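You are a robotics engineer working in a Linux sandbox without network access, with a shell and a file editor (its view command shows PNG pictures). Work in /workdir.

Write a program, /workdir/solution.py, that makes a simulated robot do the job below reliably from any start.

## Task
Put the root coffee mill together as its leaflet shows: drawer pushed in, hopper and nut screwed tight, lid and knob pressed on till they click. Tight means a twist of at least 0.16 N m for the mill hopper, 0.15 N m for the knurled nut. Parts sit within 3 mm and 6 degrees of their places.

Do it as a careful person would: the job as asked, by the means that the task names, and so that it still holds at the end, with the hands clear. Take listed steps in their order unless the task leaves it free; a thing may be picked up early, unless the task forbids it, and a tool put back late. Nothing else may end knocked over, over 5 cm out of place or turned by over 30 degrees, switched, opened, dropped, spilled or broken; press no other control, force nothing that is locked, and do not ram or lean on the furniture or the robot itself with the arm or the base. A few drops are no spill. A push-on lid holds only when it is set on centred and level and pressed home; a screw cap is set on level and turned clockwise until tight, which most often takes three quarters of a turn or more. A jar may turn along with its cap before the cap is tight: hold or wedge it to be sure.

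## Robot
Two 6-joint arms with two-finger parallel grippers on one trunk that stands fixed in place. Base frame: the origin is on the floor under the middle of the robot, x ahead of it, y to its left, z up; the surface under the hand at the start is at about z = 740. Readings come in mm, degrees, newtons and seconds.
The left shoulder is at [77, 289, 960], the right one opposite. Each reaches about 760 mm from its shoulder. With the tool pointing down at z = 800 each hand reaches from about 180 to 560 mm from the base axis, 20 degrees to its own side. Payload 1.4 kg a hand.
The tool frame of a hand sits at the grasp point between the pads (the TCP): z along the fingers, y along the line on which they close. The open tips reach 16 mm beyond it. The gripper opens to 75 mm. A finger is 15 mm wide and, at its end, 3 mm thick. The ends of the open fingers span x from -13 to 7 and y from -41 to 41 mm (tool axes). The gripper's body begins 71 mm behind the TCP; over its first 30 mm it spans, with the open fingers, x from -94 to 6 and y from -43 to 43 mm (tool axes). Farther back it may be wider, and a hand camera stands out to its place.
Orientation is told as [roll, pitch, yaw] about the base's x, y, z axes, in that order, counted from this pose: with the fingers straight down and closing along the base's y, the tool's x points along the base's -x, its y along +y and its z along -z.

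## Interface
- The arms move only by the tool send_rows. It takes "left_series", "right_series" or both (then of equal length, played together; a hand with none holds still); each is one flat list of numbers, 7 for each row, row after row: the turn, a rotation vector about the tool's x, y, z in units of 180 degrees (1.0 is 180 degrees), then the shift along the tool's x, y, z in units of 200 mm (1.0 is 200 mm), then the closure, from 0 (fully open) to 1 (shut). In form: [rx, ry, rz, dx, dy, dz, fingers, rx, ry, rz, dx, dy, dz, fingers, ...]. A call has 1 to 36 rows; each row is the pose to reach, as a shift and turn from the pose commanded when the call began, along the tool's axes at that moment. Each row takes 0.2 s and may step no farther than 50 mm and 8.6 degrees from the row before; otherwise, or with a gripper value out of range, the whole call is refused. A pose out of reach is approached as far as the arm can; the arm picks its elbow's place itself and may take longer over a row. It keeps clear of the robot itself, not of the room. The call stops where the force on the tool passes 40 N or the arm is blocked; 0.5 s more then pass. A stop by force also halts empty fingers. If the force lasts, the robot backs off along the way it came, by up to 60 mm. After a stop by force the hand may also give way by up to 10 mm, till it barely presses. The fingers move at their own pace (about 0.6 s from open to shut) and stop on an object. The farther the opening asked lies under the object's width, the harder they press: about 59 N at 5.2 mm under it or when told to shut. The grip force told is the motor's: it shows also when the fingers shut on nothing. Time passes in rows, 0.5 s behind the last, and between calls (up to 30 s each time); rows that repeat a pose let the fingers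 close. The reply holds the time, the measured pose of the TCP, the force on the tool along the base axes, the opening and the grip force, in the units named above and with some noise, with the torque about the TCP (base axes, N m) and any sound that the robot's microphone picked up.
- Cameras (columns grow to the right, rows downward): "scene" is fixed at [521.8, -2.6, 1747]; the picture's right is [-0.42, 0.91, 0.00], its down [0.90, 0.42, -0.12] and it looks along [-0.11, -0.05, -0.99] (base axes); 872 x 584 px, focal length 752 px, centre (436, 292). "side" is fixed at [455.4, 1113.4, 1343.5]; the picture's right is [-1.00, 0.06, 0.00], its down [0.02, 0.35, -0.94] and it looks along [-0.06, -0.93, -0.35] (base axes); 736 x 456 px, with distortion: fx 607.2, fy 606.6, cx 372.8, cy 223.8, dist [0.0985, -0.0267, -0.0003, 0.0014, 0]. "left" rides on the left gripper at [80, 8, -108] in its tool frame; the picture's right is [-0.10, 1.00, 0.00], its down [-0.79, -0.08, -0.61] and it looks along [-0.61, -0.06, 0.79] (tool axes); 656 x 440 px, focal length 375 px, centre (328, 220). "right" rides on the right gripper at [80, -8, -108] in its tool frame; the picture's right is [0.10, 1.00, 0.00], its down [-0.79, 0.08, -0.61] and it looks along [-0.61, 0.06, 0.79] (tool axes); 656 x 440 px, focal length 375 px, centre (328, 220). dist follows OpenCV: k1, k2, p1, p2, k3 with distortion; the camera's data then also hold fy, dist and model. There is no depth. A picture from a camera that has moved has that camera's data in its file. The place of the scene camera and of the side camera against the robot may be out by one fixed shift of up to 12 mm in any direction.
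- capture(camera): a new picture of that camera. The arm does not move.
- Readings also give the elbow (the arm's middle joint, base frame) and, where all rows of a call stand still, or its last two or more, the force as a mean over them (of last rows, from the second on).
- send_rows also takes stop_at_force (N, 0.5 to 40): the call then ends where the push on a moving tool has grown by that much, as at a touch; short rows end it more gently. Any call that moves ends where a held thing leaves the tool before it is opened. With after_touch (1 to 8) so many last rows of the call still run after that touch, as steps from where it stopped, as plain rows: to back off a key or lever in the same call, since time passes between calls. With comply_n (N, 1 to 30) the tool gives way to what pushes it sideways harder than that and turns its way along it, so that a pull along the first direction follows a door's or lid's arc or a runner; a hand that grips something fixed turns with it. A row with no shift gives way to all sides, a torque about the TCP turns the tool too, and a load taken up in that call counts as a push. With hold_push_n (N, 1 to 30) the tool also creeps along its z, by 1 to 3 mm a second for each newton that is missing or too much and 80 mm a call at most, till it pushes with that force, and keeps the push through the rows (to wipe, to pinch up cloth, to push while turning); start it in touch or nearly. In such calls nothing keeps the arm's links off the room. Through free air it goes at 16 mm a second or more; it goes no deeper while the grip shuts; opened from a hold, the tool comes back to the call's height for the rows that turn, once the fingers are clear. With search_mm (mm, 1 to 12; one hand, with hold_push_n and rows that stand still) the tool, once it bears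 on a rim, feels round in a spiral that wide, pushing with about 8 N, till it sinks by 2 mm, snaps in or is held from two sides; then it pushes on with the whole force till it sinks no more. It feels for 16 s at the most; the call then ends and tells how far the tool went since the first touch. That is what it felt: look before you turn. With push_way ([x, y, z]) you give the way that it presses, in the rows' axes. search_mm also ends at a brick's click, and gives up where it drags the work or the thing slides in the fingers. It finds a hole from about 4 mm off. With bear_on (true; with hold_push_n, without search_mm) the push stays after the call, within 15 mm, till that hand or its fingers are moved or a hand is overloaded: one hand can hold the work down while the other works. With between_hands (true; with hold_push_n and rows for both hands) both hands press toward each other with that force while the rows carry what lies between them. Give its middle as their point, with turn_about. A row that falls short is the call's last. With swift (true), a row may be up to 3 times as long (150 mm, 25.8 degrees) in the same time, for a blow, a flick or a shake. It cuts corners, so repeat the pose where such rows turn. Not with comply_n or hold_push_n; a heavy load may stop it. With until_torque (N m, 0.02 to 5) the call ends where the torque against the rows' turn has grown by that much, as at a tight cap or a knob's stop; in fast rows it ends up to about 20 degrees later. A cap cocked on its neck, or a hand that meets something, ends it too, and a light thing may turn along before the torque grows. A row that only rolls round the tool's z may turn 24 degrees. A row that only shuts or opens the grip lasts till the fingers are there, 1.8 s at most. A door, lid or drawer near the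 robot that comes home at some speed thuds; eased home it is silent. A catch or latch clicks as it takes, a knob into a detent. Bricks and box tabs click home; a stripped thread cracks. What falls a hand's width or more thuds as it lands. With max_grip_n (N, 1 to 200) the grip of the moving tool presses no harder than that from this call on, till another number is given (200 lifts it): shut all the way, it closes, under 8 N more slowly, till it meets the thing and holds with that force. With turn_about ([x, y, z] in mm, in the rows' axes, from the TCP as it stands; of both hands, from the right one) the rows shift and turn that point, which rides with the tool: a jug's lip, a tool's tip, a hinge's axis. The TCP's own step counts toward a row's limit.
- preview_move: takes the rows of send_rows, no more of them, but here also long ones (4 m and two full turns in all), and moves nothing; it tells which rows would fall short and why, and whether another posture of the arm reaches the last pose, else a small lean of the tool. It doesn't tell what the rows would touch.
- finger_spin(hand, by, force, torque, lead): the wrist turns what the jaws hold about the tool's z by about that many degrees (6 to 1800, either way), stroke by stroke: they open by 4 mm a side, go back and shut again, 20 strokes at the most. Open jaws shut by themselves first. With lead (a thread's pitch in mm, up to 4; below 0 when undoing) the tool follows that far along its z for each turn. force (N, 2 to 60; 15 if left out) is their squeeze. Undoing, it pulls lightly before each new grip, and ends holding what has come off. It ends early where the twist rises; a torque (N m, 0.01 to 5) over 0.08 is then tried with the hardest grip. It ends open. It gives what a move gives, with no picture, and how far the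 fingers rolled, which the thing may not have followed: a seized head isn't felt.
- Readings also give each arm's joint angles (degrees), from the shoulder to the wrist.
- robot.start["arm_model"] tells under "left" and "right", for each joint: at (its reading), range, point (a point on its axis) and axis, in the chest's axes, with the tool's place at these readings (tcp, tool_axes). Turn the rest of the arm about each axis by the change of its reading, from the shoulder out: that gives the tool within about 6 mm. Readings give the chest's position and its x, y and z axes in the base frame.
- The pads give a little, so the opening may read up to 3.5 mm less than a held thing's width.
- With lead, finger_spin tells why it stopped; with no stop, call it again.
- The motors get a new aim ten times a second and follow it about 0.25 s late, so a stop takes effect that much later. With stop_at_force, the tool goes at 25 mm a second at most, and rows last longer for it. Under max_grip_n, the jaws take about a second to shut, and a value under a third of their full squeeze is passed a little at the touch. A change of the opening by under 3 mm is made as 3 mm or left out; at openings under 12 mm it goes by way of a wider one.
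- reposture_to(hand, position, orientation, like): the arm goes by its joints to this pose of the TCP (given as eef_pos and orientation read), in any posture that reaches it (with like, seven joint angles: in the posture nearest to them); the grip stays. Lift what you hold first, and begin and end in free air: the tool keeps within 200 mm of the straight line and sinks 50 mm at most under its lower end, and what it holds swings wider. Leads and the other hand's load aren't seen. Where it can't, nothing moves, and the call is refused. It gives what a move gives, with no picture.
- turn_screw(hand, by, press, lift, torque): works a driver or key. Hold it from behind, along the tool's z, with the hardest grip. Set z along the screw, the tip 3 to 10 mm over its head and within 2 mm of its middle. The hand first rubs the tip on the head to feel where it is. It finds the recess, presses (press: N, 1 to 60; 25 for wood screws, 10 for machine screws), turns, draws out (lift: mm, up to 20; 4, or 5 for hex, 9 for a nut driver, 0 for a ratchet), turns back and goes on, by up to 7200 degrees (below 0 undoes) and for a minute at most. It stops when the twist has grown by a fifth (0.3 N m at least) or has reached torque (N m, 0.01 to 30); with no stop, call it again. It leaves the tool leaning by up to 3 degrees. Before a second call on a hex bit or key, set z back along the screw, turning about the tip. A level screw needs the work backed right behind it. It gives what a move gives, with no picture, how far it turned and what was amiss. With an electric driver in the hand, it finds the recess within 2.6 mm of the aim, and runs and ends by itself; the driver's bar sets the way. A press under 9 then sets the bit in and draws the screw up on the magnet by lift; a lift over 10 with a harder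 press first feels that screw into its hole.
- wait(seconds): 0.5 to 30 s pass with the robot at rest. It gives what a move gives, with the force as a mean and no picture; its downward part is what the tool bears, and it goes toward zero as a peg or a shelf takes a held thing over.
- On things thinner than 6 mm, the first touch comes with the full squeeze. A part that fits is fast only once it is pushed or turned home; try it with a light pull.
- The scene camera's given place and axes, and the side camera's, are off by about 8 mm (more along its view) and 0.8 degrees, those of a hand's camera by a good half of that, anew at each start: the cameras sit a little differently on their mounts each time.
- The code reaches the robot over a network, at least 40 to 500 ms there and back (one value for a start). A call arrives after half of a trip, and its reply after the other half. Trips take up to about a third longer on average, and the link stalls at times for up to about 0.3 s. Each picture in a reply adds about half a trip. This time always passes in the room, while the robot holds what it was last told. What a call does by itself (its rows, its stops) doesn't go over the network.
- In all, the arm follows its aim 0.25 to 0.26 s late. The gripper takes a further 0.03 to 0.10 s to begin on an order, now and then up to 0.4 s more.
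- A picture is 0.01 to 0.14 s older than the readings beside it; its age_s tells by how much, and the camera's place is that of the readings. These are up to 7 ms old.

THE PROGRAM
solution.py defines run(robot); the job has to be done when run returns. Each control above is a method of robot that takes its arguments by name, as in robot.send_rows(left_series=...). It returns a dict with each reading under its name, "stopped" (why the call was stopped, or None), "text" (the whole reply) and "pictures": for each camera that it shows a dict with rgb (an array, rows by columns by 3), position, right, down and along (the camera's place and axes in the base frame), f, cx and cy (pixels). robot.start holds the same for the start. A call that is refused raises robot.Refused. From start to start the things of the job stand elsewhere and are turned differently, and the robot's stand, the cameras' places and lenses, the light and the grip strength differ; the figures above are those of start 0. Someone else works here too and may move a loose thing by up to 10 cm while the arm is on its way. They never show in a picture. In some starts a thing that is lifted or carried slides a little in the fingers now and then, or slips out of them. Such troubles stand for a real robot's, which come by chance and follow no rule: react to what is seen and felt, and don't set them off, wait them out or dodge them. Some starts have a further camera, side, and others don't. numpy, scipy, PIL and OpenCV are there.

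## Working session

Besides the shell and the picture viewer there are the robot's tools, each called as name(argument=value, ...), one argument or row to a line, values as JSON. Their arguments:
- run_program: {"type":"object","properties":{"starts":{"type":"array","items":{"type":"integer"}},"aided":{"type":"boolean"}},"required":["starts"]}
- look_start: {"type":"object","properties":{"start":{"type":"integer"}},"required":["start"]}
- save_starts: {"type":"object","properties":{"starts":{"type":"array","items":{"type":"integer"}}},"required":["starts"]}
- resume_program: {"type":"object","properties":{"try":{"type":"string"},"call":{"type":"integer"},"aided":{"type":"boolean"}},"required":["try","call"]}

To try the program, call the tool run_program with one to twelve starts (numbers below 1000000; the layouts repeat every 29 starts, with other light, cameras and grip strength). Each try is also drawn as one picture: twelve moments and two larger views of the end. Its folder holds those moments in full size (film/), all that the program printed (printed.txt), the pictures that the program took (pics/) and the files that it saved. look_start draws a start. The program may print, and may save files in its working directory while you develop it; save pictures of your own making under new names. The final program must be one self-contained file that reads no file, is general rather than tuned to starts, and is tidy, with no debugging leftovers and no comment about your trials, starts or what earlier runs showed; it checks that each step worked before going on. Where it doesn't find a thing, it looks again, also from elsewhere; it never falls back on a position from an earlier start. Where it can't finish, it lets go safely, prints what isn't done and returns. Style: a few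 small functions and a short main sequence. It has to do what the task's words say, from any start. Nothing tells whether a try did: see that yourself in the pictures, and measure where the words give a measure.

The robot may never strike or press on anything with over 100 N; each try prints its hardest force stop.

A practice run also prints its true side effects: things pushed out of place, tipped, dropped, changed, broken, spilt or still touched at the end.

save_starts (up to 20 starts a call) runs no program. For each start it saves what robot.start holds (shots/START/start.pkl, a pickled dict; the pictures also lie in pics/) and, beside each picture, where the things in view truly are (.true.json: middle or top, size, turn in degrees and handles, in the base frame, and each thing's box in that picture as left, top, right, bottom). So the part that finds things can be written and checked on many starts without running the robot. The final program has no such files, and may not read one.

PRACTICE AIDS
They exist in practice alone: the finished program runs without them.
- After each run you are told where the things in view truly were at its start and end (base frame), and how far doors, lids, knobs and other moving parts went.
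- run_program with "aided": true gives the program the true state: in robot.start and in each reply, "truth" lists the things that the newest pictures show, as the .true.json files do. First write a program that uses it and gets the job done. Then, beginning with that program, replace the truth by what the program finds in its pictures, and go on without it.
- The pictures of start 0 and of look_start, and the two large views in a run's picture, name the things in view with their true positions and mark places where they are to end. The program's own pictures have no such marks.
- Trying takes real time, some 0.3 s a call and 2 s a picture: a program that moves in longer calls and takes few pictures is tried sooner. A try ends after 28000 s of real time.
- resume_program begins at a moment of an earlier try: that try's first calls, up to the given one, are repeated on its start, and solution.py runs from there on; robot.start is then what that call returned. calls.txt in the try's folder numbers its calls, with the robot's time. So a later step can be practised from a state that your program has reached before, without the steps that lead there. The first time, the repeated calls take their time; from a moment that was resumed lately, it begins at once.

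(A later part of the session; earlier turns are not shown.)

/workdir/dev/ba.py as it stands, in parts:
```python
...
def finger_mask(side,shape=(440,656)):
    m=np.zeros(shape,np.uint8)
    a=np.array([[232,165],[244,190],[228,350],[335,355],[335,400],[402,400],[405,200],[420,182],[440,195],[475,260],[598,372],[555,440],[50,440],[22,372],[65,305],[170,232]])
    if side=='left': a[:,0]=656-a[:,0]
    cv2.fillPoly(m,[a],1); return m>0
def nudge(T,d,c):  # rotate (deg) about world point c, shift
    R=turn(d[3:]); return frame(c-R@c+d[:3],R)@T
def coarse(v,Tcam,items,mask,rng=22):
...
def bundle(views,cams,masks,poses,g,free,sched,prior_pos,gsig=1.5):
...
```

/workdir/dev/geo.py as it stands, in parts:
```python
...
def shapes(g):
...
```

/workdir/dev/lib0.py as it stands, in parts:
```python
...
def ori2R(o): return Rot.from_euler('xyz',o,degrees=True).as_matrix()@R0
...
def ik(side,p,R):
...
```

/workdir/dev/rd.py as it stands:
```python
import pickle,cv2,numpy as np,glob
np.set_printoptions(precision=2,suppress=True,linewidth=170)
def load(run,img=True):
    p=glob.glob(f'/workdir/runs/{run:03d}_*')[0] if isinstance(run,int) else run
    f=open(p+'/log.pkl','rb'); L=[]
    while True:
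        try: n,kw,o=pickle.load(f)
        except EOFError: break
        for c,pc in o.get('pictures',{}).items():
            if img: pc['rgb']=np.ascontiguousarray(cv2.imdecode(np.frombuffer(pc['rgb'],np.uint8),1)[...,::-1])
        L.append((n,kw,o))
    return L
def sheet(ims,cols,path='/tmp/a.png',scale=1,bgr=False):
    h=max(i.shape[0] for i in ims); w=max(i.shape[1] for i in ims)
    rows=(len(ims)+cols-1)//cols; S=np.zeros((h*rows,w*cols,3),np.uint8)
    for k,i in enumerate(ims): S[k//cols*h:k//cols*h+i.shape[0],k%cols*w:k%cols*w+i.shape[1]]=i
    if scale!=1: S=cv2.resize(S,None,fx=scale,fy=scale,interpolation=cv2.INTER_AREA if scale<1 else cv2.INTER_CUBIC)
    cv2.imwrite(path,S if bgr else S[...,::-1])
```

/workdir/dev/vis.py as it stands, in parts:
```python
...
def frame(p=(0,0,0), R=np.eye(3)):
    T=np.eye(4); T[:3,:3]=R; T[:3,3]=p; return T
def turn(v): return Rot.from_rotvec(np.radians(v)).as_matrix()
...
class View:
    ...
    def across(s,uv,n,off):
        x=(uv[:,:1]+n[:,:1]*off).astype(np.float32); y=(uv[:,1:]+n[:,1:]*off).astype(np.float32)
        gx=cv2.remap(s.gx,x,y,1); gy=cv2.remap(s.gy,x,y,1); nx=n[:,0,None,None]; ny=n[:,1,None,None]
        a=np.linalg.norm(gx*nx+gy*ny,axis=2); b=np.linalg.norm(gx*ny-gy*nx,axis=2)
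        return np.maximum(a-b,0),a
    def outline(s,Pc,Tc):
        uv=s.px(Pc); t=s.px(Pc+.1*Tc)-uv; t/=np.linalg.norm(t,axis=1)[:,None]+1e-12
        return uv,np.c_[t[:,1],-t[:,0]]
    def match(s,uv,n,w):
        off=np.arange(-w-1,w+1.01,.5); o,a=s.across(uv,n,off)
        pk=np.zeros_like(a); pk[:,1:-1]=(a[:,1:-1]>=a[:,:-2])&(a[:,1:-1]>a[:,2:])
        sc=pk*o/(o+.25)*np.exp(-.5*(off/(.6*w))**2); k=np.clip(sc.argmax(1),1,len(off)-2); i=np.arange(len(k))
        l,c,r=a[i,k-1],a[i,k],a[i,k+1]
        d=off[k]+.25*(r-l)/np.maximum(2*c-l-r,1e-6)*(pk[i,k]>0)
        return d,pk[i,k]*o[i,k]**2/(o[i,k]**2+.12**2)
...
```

```bash
cd /workdir; cat > /tmp/t.py <<'E'
import sys; sys.path.insert(0,'/workdir/dev')
from ba import *; from lib0 import *
from scipy.optimize import least_squares
g,TR,c5=pickle.load(open('/tmp/ba1.pkl','rb')); S=shapes(g)
def collect(run):
    L=load(run); out=[]
    for n,k,o in L[1:]:
        if 'right_eef_pos' in o: last=o
        if 'right' in o['pictures']: out.append((o['pictures']['right'],last))
    return out
D=collect(6)[:26]
views=[View(p) for p,_ in D]; masks=[finger_mask('right')]*len(D)
items=[(S[n],T) for n,T in TR.items()]
cams=[coarse(v,nudge(v.T,np.array([-7,0,0,.9,0,-1.9]),v.T[:3,3]),items,m,14) for v,m in zip(views,masks)]
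TR2={k:v.copy() for k,v in TR.items()}
print(bundle(views,cams,masks,TR2,g,[],[8,8,6,6,4,4,3,2,2],3000))
pickle.dump(([(o,{k:v for k,v in p.items() if k!='rgb'}) for p,o in D],cams),open('/tmp/c6.pkl','wb'))
E
OMP_NUM_THREADS=1 python3 /tmp/t.py; cat > /tmp/t2.py <<'E'
import sys; sys.path.insert(0,'/workdir/dev')
from ba import *; from lib0 import *
D,cams=pickle.load(open('/tmp/c6.pkl','rb'))
def camT(p): return frame(p['position'],Rot.from_matrix(np.array([p['right'],p['down'],p['along']]).T).as_matrix())
def toolT(o): return frame(o['right_eef_pos'],ori2R(o['right_orientation']))
M=[inv(toolT(o))@camT(p) for o,p in D]
print(np.array([m[:3,3] for m in M]).mean(0),np.array([m[:3,3] for m in M]).std(0), Rot.from_matrix([m[:3,:3] for m in M]).as_euler('xyz',degrees=True).mean(0), Rot.from_matrix([m[:3,:3] for m in M]).as_euler('xyz',degrees=True).std(0))
M=frame(np.array([m[:3,3] for m in M]).mean(0),Rot.from_matrix([m[:3,:3] for m in M]).mean().as_matrix())
for (o,p),c in zip(D,cams):
    a=camT(p)@inv(M); b=c@inv(M); qa=ik('right',a[:3,3],a[:3,:3]); qb=ik('right',b[:3,3],b[:3,:3])
    print(qa,qb-qa,b[:3,3]-a[:3,3])
E
python3 /tmp/t2.py
```

```text
[0.29 0.29 0.29 0.29 0.3  0.31 0.31 0.3  0.3  0.3  0.29 0.29 0.3  0.29 0.31 0.31 0.3  0.3  0.3  0.29 0.3  0.28 0.28 0.29 0.28 0.29]
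[  79.69   -8.22 -108.28] [0.19 0.15 0.14] [-37.68  -0.03  84.41] [0.03 0.05 0.03]
[24.88 46.71 55.22 65.99 -3.28 19.65] [ 0.37 -3.21  5.29 -2.72  0.29  2.62] [-8.69  2.3   1.52]
[24.97 46.79 55.06 66.34 -3.1  19.86] [ 0.28 -3.26  5.4  -2.78  0.12  2.53] [-8.27  1.01  1.42]
[25.18 47.55 54.24 68.01 -2.54 20.67] [ 0.06 -3.25  5.37 -2.73  0.05  2.52] [-7.33 -0.73  1.52]
[25.67 47.93 53.92 69.1  -1.79 21.89] [ 0.03 -3.31  5.46 -2.8  -0.01  2.52] [-7.05 -1.19  1.61]
[26.09 48.16 53.73 69.77 -0.69 22.73] [ 0.04 -3.25  5.31 -2.78  0.    2.52] [-6.61 -0.93  1.84]
[26.38 48.99 52.45 71.48  0.19 23.72] [ 0.05 -3.38  5.6  -2.94  0.04  2.55] [-6.86 -0.82  1.69]
[26.2  48.92 52.59 71.37  0.1  23.58] [ 0.23 -3.3   5.45 -2.81  0.14  2.62] [-7.66  0.74  1.82]
[26.06 48.92 52.57 70.21 -0.24 22.81] [ 0.36 -3.28  5.44 -2.76  0.31  2.62] [-8.6   2.03  1.75]
[25.83 48.8  53.37 69.05 -1.44 21.78] [ 0.4  -3.18  5.4  -2.79  0.28  2.65] [-8.65  2.39  1.13]
[25.27 48.84 53.44 68.25 -2.03 20.62] [ 0.37 -3.16  5.37 -2.72  0.3   2.65] [-8.79  2.25  1.12]
[24.96 48.72 53.67 67.28 -3.38 20.02] [ 0.34 -3.17  5.43 -2.79  0.32  2.59] [-8.67  2.11  0.87]
[24.57 48.74 54.55 65.85 -4.42 18.82] [ 0.36 -3.18  5.49 -2.81  0.3   2.59] [-8.99  2.11  0.57]
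[24.02 48.79 54.43 65.75 -5.17 17.82] [ 0.34 -3.19  5.56 -2.83  0.32  2.56] [-9.11  2.01  0.41]
[23.74 48.38 54.93 64.32 -6.13 16.76] [ 0.33 -3.05  5.3  -2.66  0.36  2.56] [-8.99  2.17  0.35]
[23.38 48.23 54.88 63.62 -7.38 16.02] [ 0.37 -3.15  5.54 -2.83  0.27  2.55] [-9.19  2.26  0.01]
[22.94 47.76 55.46 62.6  -8.21 14.7 ] [ 0.36 -3.09  5.45 -2.79  0.26  2.54] [-9.1   2.26 -0.19]
[23.02 47.75 55.47 62.6  -8.07 14.89] [ 0.27 -3.13  5.49 -2.82  0.13  2.47] [-8.63  1.12  0.06]
[23.24 47.65 55.64 62.65 -7.46 15.67] [ 0.06 -3.07  5.35 -2.79  0.04  2.46] [-7.54 -0.61  0.18]
[23.52 47.74 55.5  63.79 -6.73 16.66] [ 0.02 -3.08  5.29 -2.67  0.08  2.5 ] [-7.6  -0.94  0.54]
[23.91 47.75 55.41 65.22 -5.6  17.81] [ 0.   -3.1   5.27 -2.69  0.08  2.49] [-7.32 -0.99  0.76]
[24.41 47.81 55.28 65.76 -4.86 18.95] [ 0.04 -3.16  5.31 -2.7   0.06  2.5 ] [-7.43 -0.88  1.05]
[24.75 47.85 55.   66.62 -3.77 20.03] [ 0.04 -3.19  5.38 -2.78  0.03  2.55] [-7.26 -0.92  1.02]
[25.02 47.85 54.35 67.76 -2.6  20.53] [ 0.01 -3.22  5.43 -2.83  0.07  2.52] [-7.05 -0.95  1.13]
[25.03 47.87 54.32 67.76 -2.59 20.57] [ 0.02 -3.21  5.4  -2.8   0.06  2.53] [-7.06 -0.97  1.17]
[25.04 47.86 54.32 67.76 -2.59 20.56] [ 0.03 -3.23  5.42 -2.83  0.05  2.54] [-7.08 -0.88  1.17]
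[25.13 47.94 54.17 67.78 -2.55 20.59] [ 0.02 -3.25  5.45 -2.82  0.05  2.53] [-7.14 -1.01  1.25]
```

```bash
cd /workdir; python3 - <<'E'
import sys; sys.path.insert(0,'/workdir/dev')
from rd import *
L=load(6)
P=[o['pictures']['right'] for n,k,o in L[1:] if 'right' in o['pictures']]
ims=[]
for i in (-1,-4,-2):
    im=(255*(P[i]['rgb'][150:]/255.)**.6).astype(np.uint8); im=cv2.resize(im,None,fx=2,fy=2,interpolation=cv2.INTER_CUBIC)
    for x in range(0,656,50): cv2.putText(im,str(x),(2*x,12),0,.4,(255,255,0),1); im[::10,2*x]=(255,255,0)
    for y in range(150,440,50): cv2.putText(im,str(y),(0,2*(y-150)+12),0,.4,(255,255,0),1); im[2*(y-150),::10]=(255,255,0)
    ims.append(im)
sheet(ims,1)
E
```

```text
(no output)
```

View /tmp/a.png

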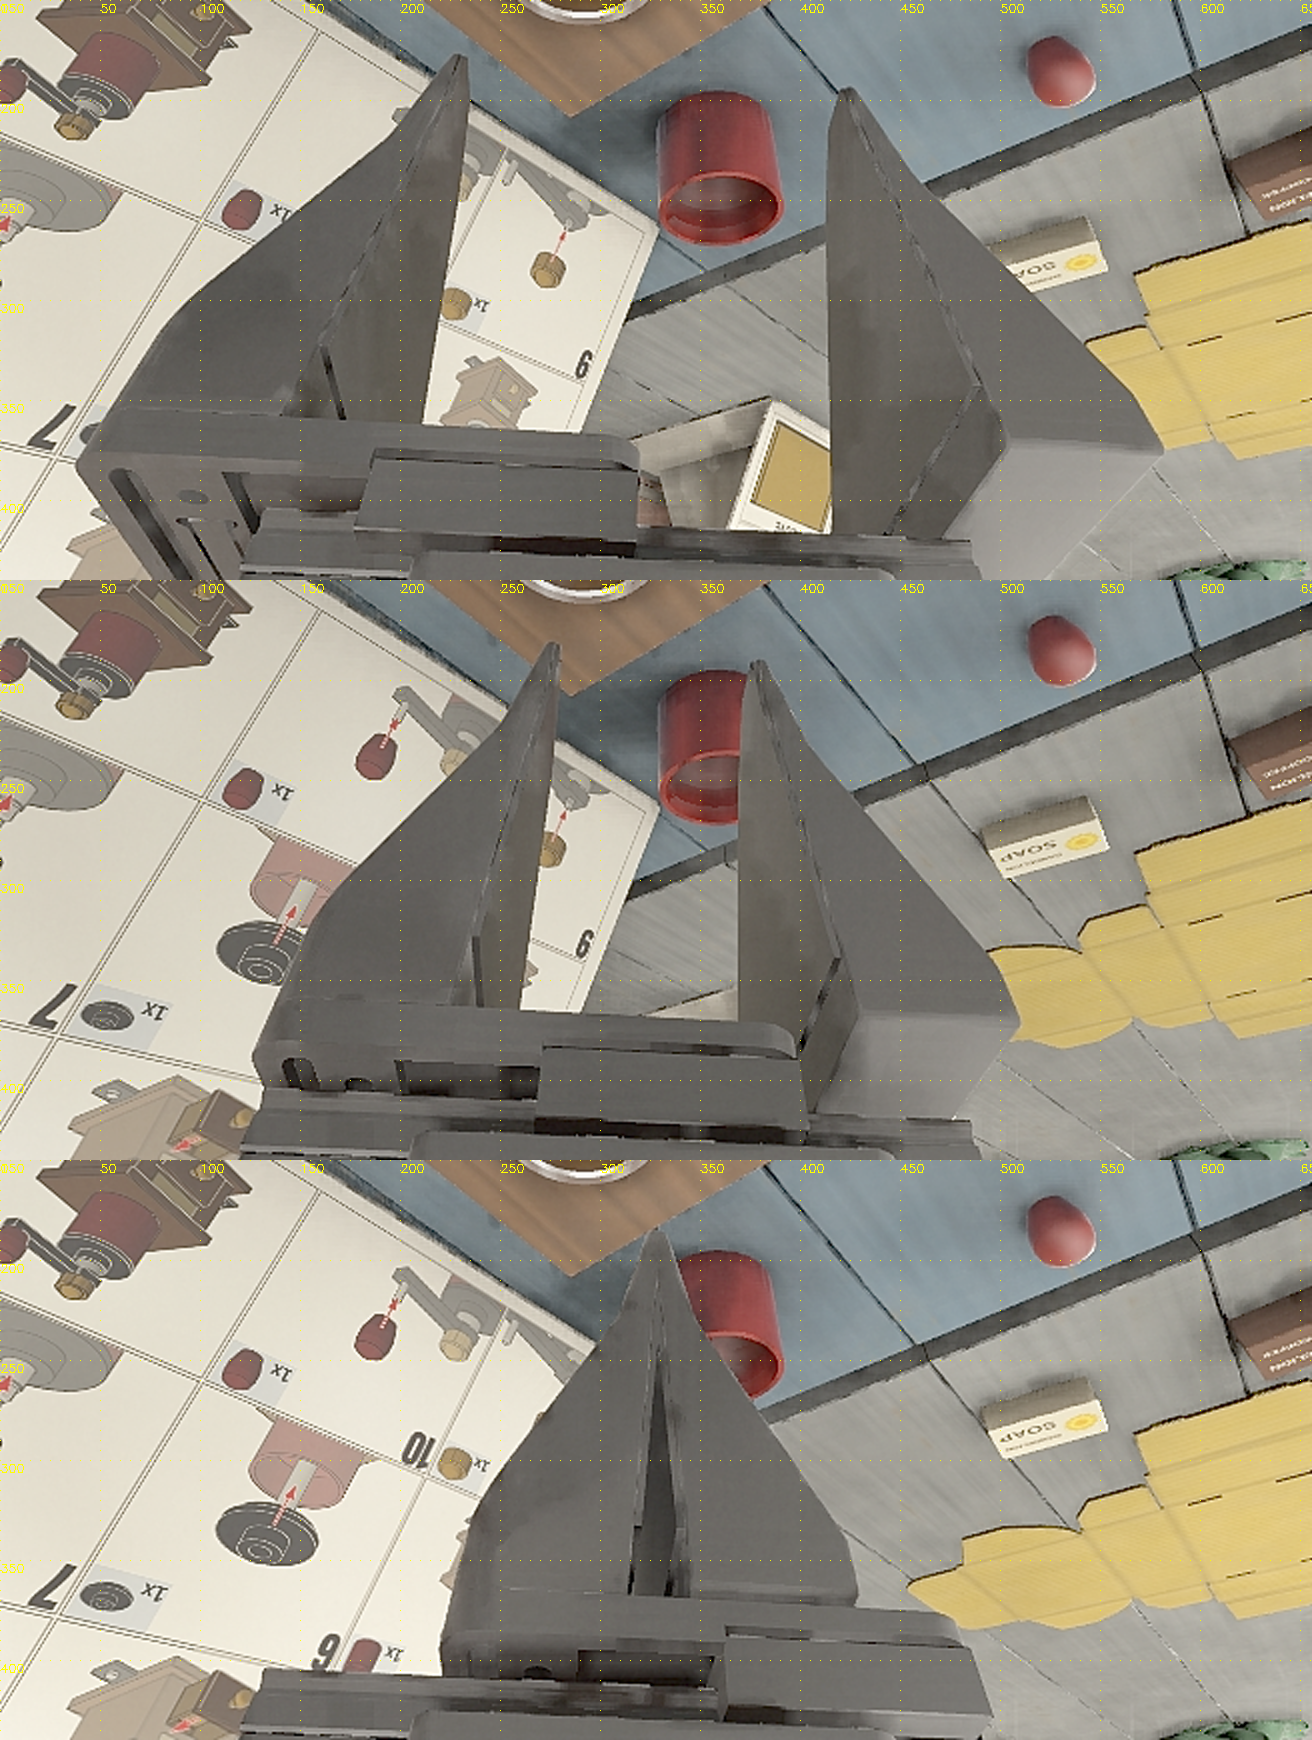

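```bash
cd /workdir; cat > dev/fing.py <<'E'
import sys; sys.path.insert(0,'/workdir/dev')
from ba import *; from lib0 import *
def mountof(st,side):
    p=st['pictures'][side]; return inv(frame(st[side+'_eef_pos'],ori2R(st[side+'_orientation'])))@View(p).T
ST=[pickle.load(open(f'/workdir/shots/{s}/start.pkl','rb')) for s in range(29)]
M={}
for side in('left','right'):
    m=[mountof(s,side) for s in ST]; M[side]=frame(np.mean([x[:3,3] for x in m],0),Rot.from_matrix([x[:3,:3] for x in m]).mean().as_matrix())
    print(side,M[side][:3,3],np.std([x[:3,3] for x in m],0),Rot.from_matrix(M[side][:3,:3]).as_euler('xyz',degrees=True),Rot.from_matrix([x[:3,:3] for x in m]).as_euler('xyz',degrees=True).std(0))
def tri(a,b):
    rs=[]
    for u,sg in((a,-1),(b,1)):
        d=M['right'][:3,:3]@[(u[0]/2-328)/374.7,(u[1]/2+150-220)/374.7,1]; o=M['right'][:3,3]*[1,sg,1]-[0,37.45,0]; d=d*[1,sg,1]; rs.append((o,d/np.linalg.norm(d)))
    A=sum(np.eye(3)-np.outer(d,d) for o,d in rs); b=sum((np.eye(3)-np.outer(d,d))@o for o,d in rs); return np.linalg.solve(A,b)
V=np.array([tri(a,b) for a,b in [((425,400),(832,440)),((469,110),(828,140)),((468,62),(838,95)),((460,54),(848,88)),((450,66),(860,100)),((410,122),(895,165)),((165,325),(1130,400)),((95,425),(1163,450))]])
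print(V)
L=load(6); P=[o['pictures']['right'] for n,k,o in L[1:] if 'right' in o['pictures']]
data=[(View(s['pictures'][side]),side,74.9,2*i+(side=='right')) for i,s in enumerate(ST) for side in('left','right')]
data+=[(View(P[i]),'right',g,1) for i,g in((-1,74.9),(-5,55.9),(-4,38.0))]*4
NS=[20,6,2,2,6,20,6]
def pts(V,gap):
    P=np.vstack([V[i]+((np.arange(n)+.5)/n)[:,None]*(V[i+1]-V[i]) for i,n in enumerate(NS)])+[0,gap/2,0]
    T=np.vstack([np.tile(V[i+1]-V[i],(n,1))/np.linalg.norm(V[i+1]-V[i]) for i,n in enumerate(NS)])
    return np.vstack([P,P*[1,-1,1]]),np.vstack([T,T*[1,-1,1]])
E=np.zeros((58,6)); V0=V.copy()
cam=lambda side,e:M[side]@frame(e[:3],turn(e[3:]))
for v,side,gap,k in data[:58]:
    P,T=pts(V,gap); best=[]
    for dz in(-6,-3,0,3,6):
      for dx in np.arange(-8,8.1,1):
        for dy in np.arange(-8,8.1,1):
            c=cam(side,np.array([dx,dy,dz,0,0,0])); uv,n=v.outline(put(inv(c),P),T@c[:3,:3]); o=v.across(uv,n,np.array([-1.5,0,1.5]))[0].max(1); best.append(((o/(o+.3)).mean(),dx,dy,dz))
    E[k,:3]=max(best)[1:]
for w in [8,8,6,6,4,4,4,3,3,3,2,2,2]:
    N=348+V.size; H=np.zeros((N,N)); b=np.zeros(N); rms=[]
    for v,side,gap,k in data:
        P,T=pts(V,gap); c=cam(side,E[k]); uv,n=v.outline(put(inv(c),P),T@c[:3,:3]); d,wt=v.match(uv,n,w); wt=wt/(1+(d/max(.5,w/4))**2)**1.5
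        J=np.zeros((len(P),N)); f=lambda c,P:((v.px(put(inv(c),P))-uv)*n).sum(1)/.01
        for j in range(6): J[:,6*k+j]=f(cam(side,E[k]+.01*np.eye(6)[j]),P)
        for j in range(V.size): J[:,348+j]=f(c,pts(V+.01*np.eye(V.size)[j].reshape(-1,3),gap)[0])
        H+=J.T@(J*wt[:,None]); b+=J.T@(wt*d); rms.append(wt.mean())
    pw=np.tile([1/9]*3+[1/.09]*3,58)*.5; H[:348,:348]+=np.diag(pw); b[:348]-=pw*E.ravel()
    H[348:,348:]+=np.eye(V.size)*.3; b[348:]-=.02*(V-V0).ravel()
    x=np.linalg.solve(H,b); E+=x[:348].reshape(-1,6); V+=x[348:].reshape(-1,3)
print(V); print(np.array(rms)); print(E.mean(0),E.std(0)); print(E[:8]); print(np.linalg.norm(E[:,:3],axis=1))
ims=[]
for v,side,gap,k in [data[i] for i in (0,1,6,7,-2,-1)]:
    im=v.rgb.copy(); uv=v.px(put(inv(cam(side,E[k])),pts(V,gap)[0]))
    for u in uv: cv2.circle(im,(int(round(u[0])),int(round(u[1]))),1,(0,255,0))
    ims.append(im[150:])
sheet(ims,2)
E
OMP_NUM_THREADS=1 python3 dev/fing.py
```

```text
left [  79.93    7.97 -108.25] [0.5  0.39 0.19] [-37.72  -0.02  95.61] [0.06 0.06 0.05]
right [  79.78   -7.92 -108.18] [0.33 0.3  0.26] [-37.72  -0.01  84.41] [0.05 0.06 0.05]
[[-45.4    0.24 -30.56]
 [-11.9   -0.32  15.74]
 [ -1.95  -0.22  18.01]
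 [  0.58   0.94  16.83]
 [  3.01   0.98   8.89]
 [  0.95   4.39  -6.86]
 [  9.89  16.21 -57.75]
 [  3.66  21.44 -62.98]]
[[-46.94   1.97 -29.18]
 [ -8.54  -0.32  13.66]
 [  3.7    0.29  17.29]
 [  5.39   1.76  15.87]
 [  5.38   2.68  15.29]
 [  5.1    7.56 -10.73]
 [  5.69  23.37 -50.19]
 [ 11.31  19.48 -61.73]]
[0.29 0.59 0.6  0.52 0.64 0.57 0.32 0.58 0.62 0.53 0.57 0.63 0.52 0.66 0.57 0.67 0.62 0.59 0.56 0.59 0.24 0.49 0.55 0.5  0.65 0.61 0.52 0.5  0.63 0.67 0.46 0.54 0.59
 0.52 0.58 0.58 0.64 0.25 0.32 0.56 0.67 0.58 0.4  0.57 0.6  0.63 0.63 0.61 0.47 0.56 0.32 0.15 0.59 0.5  0.55 0.57 0.61 0.6  0.66 0.66 0.69 0.66 0.66 0.69 0.66 0.66
 0.69 0.66 0.66 0.69]
[ 0.08  0.17  0.05 -0.01  0.1   0.02] [2.63 2.89 5.58 0.21 0.17 0.23]
[[-0.85  4.09  4.16 -0.03  0.13 -0.43]
 [-0.13 -2.13 -5.4   0.3   0.22 -0.04]
 [ 3.97 -2.67  0.83  0.03  0.29 -0.15]
 [ 1.05  3.15 -0.11  0.39  0.21 -0.19]
 [-2.36  2.8  -2.6  -0.31 -0.19  0.67]
 [ 1.2  -0.17 -4.28  0.03  0.3   0.2 ]
 [-5.96  3.77  5.7  -0.31 -0.09  0.15]
 [ 0.08 -1.13  3.07 -0.02  0.34 -0.26]]
[ 5.89  5.8   4.85  3.32  4.49  4.45  9.07  3.27  4.52  6.59  7.47  8.62  6.31  6.22 10.29  6.17  3.62  9.   11.5   8.93 12.46  5.01  4.52  1.95  5.99  6.4   9.62  8.09
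  3.79  8.49  1.11  2.29  2.67  4.78  7.66  1.6   2.41  6.82  7.68  6.94  7.64 11.08  5.42 10.23 11.01  2.76  6.09  4.45  7.6   7.61  5.5   6.63  6.63 10.4   8.74  4.07
  3.57  1.47]
```

View /tmp/a.png

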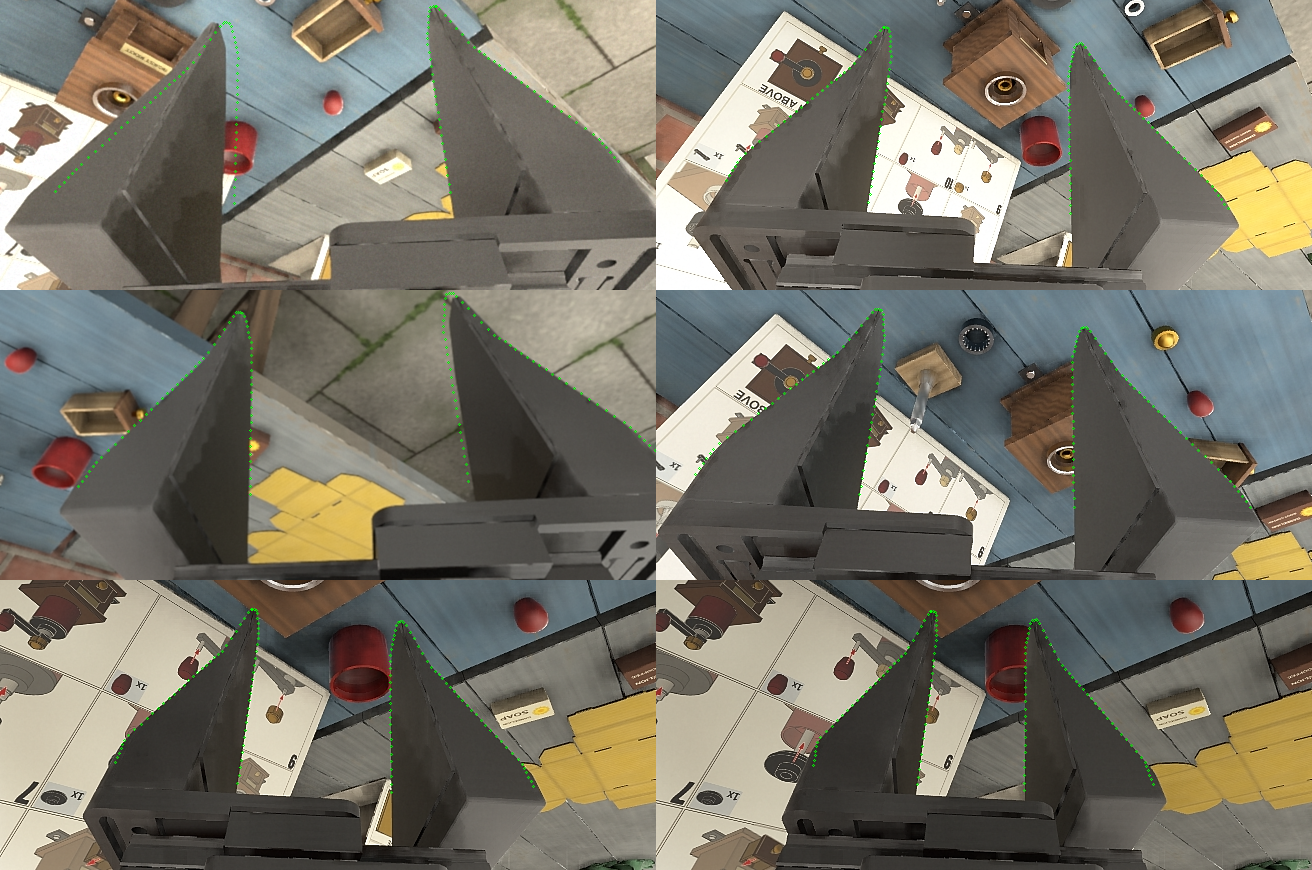

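```bash
cd /workdir; python3 - <<'E'
s=open('dev/fing.py').read()
s=s.replace("print(V)\nL=load","V=np.array([[-47,1.5,-29.2],[-8.5,-.2,13.7],[3.7,.3,17.2],[5.4,2.2,15.7],[5.1,7.6,-10.7],[5.7,23.4,-50.2]])\nL=load")
s=s.replace("NS=[20,6,2,2,6,20,6]","NS=[20,6,3,8,20]").replace("for dz in(-6,-3,0,3,6)","for dz in np.arange(-16,16.1,2)")
s=s.replace("[1/9]*3+[1/.09]*3","[1/7,1/7,1/40]+[1/.09]*3").replace("[8,8,6,6,4,4,4,3,3,3,2,2,2]","[6,6,4,4,4,3,3,3,2,2,2,2,2,2]")
s=s[:s.index("ims=[]")]+"pickle.dump((V,E,M),open('/tmp/fing.pkl','wb'))\n"
open('dev/fing.py','w').write(s)
E
OMP_NUM_THREADS=1 python3 dev/fing.py
```

```text
left [  79.93    7.97 -108.25] [0.5  0.39 0.19] [-37.72  -0.02  95.61] [0.06 0.06 0.05]
right [  79.78   -7.92 -108.18] [0.33 0.3  0.26] [-37.72  -0.01  84.41] [0.05 0.06 0.05]
[[-46.03   1.97 -30.02]
 [ -7.88  -0.27  13.1 ]
 [  4.56   0.29  16.23]
 [  6.02   2.57  15.31]
 [  5.9    7.5  -11.76]
 [  6.22  23.22 -50.26]]
[0.62 0.62 0.6  0.56 0.7  0.61 0.68 0.63 0.66 0.57 0.65 0.67 0.59 0.67 0.61 0.7  0.69 0.66 0.6  0.63 0.5  0.52 0.59 0.55 0.73 0.67 0.68 0.64 0.68 0.71 0.51 0.56 0.63
 0.55 0.63 0.62 0.68 0.67 0.47 0.59 0.73 0.62 0.61 0.65 0.67 0.68 0.68 0.69 0.68 0.58 0.69 0.56 0.66 0.55 0.57 0.64 0.61 0.65 0.72 0.72 0.76 0.72 0.72 0.76 0.72 0.72
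 0.76 0.72 0.72 0.76]
[ 0.28  0.02  0.2  -0.01  0.09  0.01] [2.61 2.83 6.31 0.2  0.16 0.25]
[[ 1.09  2.8  11.2  -0.09  0.21 -0.52]
 [-0.06 -2.24 -6.65  0.24  0.22 -0.04]
 [ 4.05 -2.68 -0.35  0.02  0.24 -0.13]
 [ 1.73  3.3  -1.34  0.41 -0.02 -0.24]
 [-2.45  2.71 -3.76 -0.35 -0.18  0.69]
 [ 1.65 -0.1  -5.48  0.05  0.16  0.2 ]
 [-6.86  2.89  8.11 -0.16 -0.09 -0.51]
 [ 0.35 -1.31  1.9  -0.12  0.26 -0.27]]
[11.59  7.02  4.87  3.96  5.24  5.73 11.01  2.33  5.71  5.45  8.13  9.8   7.33  6.66 11.41  5.2   3.19  7.93 10.42 10.02 11.48  6.14  3.49  1.78  5.1   5.65  8.81  7.34
  2.64  9.68  1.71  3.05  3.61  6.04  8.74  2.15  2.54 12.27  9.13  8.06  6.72 12.23  7.54 11.5   9.94  2.65  5.39  4.63  6.58  8.57  9.42  9.08  5.57  9.81  9.71  2.99
  4.21  2.4 ]
```

```bash
cd /workdir; cat > /tmp/t.py <<'E'
import sys; sys.path.insert(0,'/workdir/dev')
from rd import *; import json
names=['mill drawer','burr spindle','ring burr','mill hopper','hopper lid','spacer ring','mill crank','knurled nut','crank knob']
rows=[]
for s in range(0,29,2):
    st=pickle.load(open(f'/workdir/shots/{s}/start.pkl','rb')); rgb=st['pictures']['scene']['rgb']
    T={t['name']:t for t in json.load(open(f'/workdir/shots/{s}/pics/000_scene.true.json'))['things']}
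    f=rgb.astype(float)+6; blue=(f[...,2]>1.2*f[...,0])&(f[...,1]>1.08*f[...,0])&(f[...,2]>50)
    ref=np.median(f[blue],0); 
    q=np.log(cv2.GaussianBlur(f,(0,0),.7)/ref)
    out=[]
    for n in names:
        if n not in T: out.append(' '*17); rows.append(np.zeros((64,64,3),np.uint8)); continue
        l,t,r,b=T[n]['box']; cx,cy=(l+r)//2,(t+b)//2
        c=cv2.getRectSubPix(rgb,(64,64),(cx,cy)); rows.append(c)
        z=q[t:b+1,l:r+1].reshape(-1,3); z=z[z[:,0]-z[:,2]>.2]
        m=np.median(np.c_[z[:,0]-z[:,2],z[:,1]-z[:,2],z.mean(1)],0); out.append('%5.2f %5.2f %5.2f'%tuple(m))
    print(s,(ref-6).astype(int),'|'.join(out))
sheet(rows,27,scale=1)
E
python3 /tmp/t.py
```

```text
0 [40 48 51]  0.65  0.28  0.74| 0.75  0.35  0.94| 0.27  0.08  0.49| 0.96  0.14 -0.06| 0.38  0.12  0.67| 0.24  0.07  1.28| 0.35  0.11  0.80| 0.95  0.59  0.89| 0.97  0.14  0.83
2 [81 92 99]  0.68  0.34 -0.41| 0.59  0.29 -0.05| 0.25  0.09 -0.13| 1.09  0.13 -1.01| 0.31  0.12 -0.37| 0.32  0.12  0.15| 0.33  0.13 -0.45| 1.26  0.83 -0.46| 0.93  0.13 -0.21
4 [ 81  96 104]  0.30  0.11 -0.20| 0.43  0.19  0.03| 0.24  0.08 -0.12| 1.00  0.09 -0.65| 0.27  0.10 -0.46| 0.25  0.09  0.40| 0.26  0.09 -0.34| 1.21  0.83 -0.27| 0.88  0.11 -0.20Traceback (most recent call last):
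  File "/tmp/t.py", line 14, in <module>
    l,t,r,b=T[n]['box']; cx,cy=(l+r)//2,(t+b)//2
            ~~~~^^^^^^^
KeyError: 'box'
```

View /tmp/a.png

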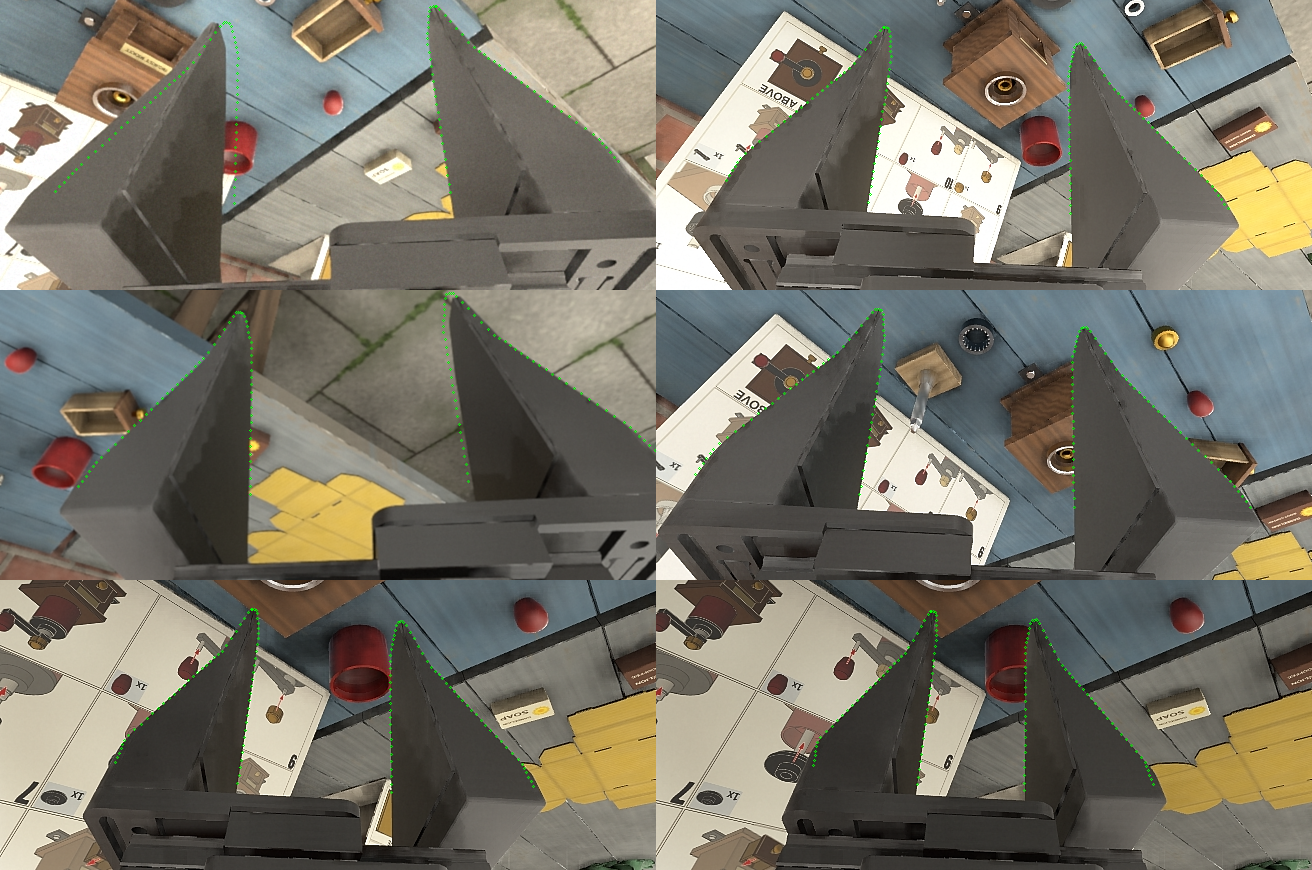

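```bash
cd /workdir; sed -i "s/if n not in T:/if n not in T or 'box' not in T[n]:/; s/f\[...,2\]>1.2\*f\[...,0\]/f[...,2]>1.1*f[...,0]/; s/f\[...,1\]>1.08/f[...,1]>1.04/" /tmp/t.py; python3 /tmp/t.py; python3 - <<'E'
import pickle,cv2,numpy as np
st=pickle.load(open('/workdir/shots/0/start.pkl','rb')); a=st['pictures']['scene']['rgb']; b=cv2.imread('/workdir/shots/0/pics/000_scene.png')[...,::-1]
print(a.dtype,np.abs(a.astype(int)-b).max(),a[400,450],a[100,150],a[540,450],a[400,750],a[60,650])
E
```

```text
0 [131 143 147]  0.55  0.26 -0.28| 0.65  0.33 -0.10| 0.21  0.08 -0.11| 1.02  0.13 -1.04| 0.28  0.10 -0.36| 0.24  0.09 -1.24| 0.26  0.09 -0.21| 0.88  0.59 -0.11| 0.87  0.12 -0.19
2 [79 88 93]  0.64  0.32 -0.37| 0.58  0.29 -0.01| 0.22  0.08 -0.08| 1.07  0.11 -0.98| 0.27  0.10 -0.33| 0.29  0.10  0.24| 0.30  0.11 -0.40| 1.24  0.83 -0.42| 0.90  0.12 -0.16
4 [ 81  96 104]  0.30  0.11 -0.20| 0.43  0.19  0.03| 0.24  0.08 -0.12| 1.00  0.09 -0.65| 0.27  0.10 -0.46| 0.25  0.09  0.40| 0.26  0.09 -0.34| 1.21  0.83 -0.27| 0.88  0.11 -0.20
6 [66 81 88]  0.64  0.32 -0.35| 0.63  0.31 -0.07| 0.24  0.07 -0.17| 0.98  0.09 -0.61| 0.26  0.09 -0.36| 0.26  0.09  0.50|                 | 1.05  0.66 -0.12| 0.84  0.10 -0.15
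8 [75 87 90]  0.61  0.30 -0.20| 0.54  0.26 -0.06| 0.25  0.07 -0.38| 1.08  0.12 -0.71| 0.26  0.09 -0.32| 0.27  0.10  0.13| 0.26  0.09 -0.26| 1.10  0.75 -0.17| 0.89  0.12 -0.04
10 [ 97 109 116]  0.50  0.24 -0.21| 0.56  0.29  0.06| 0.24  0.10 -0.09| 0.69  0.10 -0.90| 0.26  0.10 -0.32| 0.23  0.09 -0.26| 0.24  0.09 -0.20| 0.79  0.59  0.29| 0.89  0.13 -0.22
12 [106 123 137]  0.58  0.29 -0.24| 0.61  0.31 -0.04| 0.21  0.08  0.08| 0.83  0.08 -0.86| 0.25  0.09 -0.35| 0.24  0.10  0.51| 0.25  0.09 -0.25| 0.92  0.66  0.07| 0.79  0.11 -0.24
14 [111 129 134]  0.62  0.31 -0.36| 0.55  0.27  0.08| 0.21  0.07 -0.09| 0.92  0.11 -0.73| 0.26  0.09 -0.35| 0.24  0.09  0.01| 0.25  0.09 -0.15| 1.05  0.71 -0.27| 0.83  0.10 -0.13
16 [75 85 91]  0.60  0.29 -0.21| 0.51  0.24  0.01| 0.25  0.09 -0.19| 0.89  0.11 -0.62| 0.28  0.10 -0.61| 0.29  0.11  0.19| 0.26  0.09 -0.36| 0.83  0.51 -0.02| 0.80  0.11 -0.09
18 [ 77  93 109]  0.62  0.31 -0.19| 0.59  0.29 -0.11| 0.22  0.08  0.06| 1.04  0.08 -0.55| 0.31  0.12 -0.70| 0.26  0.10  0.57| 0.26  0.09 -0.29| 1.17  0.80 -0.13| 0.95  0.12 -0.07
20 [ 89 105 119]  0.43  0.22 -0.17| 0.38  0.19 -0.03|  nan   nan   nan| 0.79  0.03 -0.64|  nan   nan   nan| 0.24  0.11  0.76| 0.25  0.10  0.64| 1.00  0.69 -0.32| 0.57  0.04 -0.01
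22 [ 94 113 123]  0.60  0.29 -0.34| 0.57  0.29 -0.07| 0.22  0.08 -0.11| 0.93  0.11 -0.66| 0.27  0.10 -0.33| 0.25  0.08  0.57| 0.26  0.09 -0.27| 1.22  0.84 -0.32| 0.66  0.11 -0.12
24 [77 90 96]  0.61  0.30 -0.23| 0.57  0.27 -0.01| 0.22  0.07 -0.01|                 | 0.30  0.11 -0.61| 0.25  0.09  0.54| 0.26  0.09 -0.36| 1.12  0.76  0.15| 0.80  0.10 -0.21
26 [101 118 126]  0.61  0.30 -0.36| 0.51  0.24 -0.07| 0.22  0.07 -0.06| 0.97  0.10 -0.65| 0.30  0.10 -0.66| 0.31  0.11 -0.15| 0.25  0.08 -0.27| 1.16  0.78 -0.17| 0.88  0.11 -0.14
28 [100 113 116]  0.60  0.29 -0.22| 0.64  0.33  0.03| 0.24  0.08 -0.29| 0.98  0.10 -0.63| 0.26  0.09 -0.27| 0.25  0.09  0.33| 0.24  0.08 -0.21| 1.09  0.72 -0.40| 0.77  0.09 -0.10
uint8 0 [134 149 153] [142 153 157] [192 178 163] [198 176 150] [110 100  94]
numpy/_core/fromnumeric.py:3860: RuntimeWarning: Mean of empty slice.
  return _methods._mean(a, axis=axis, dtype=dtype,
numpy/_core/_methods.py:136: RuntimeWarning: invalid value encountered in divide
  ret = um.true_divide(
```

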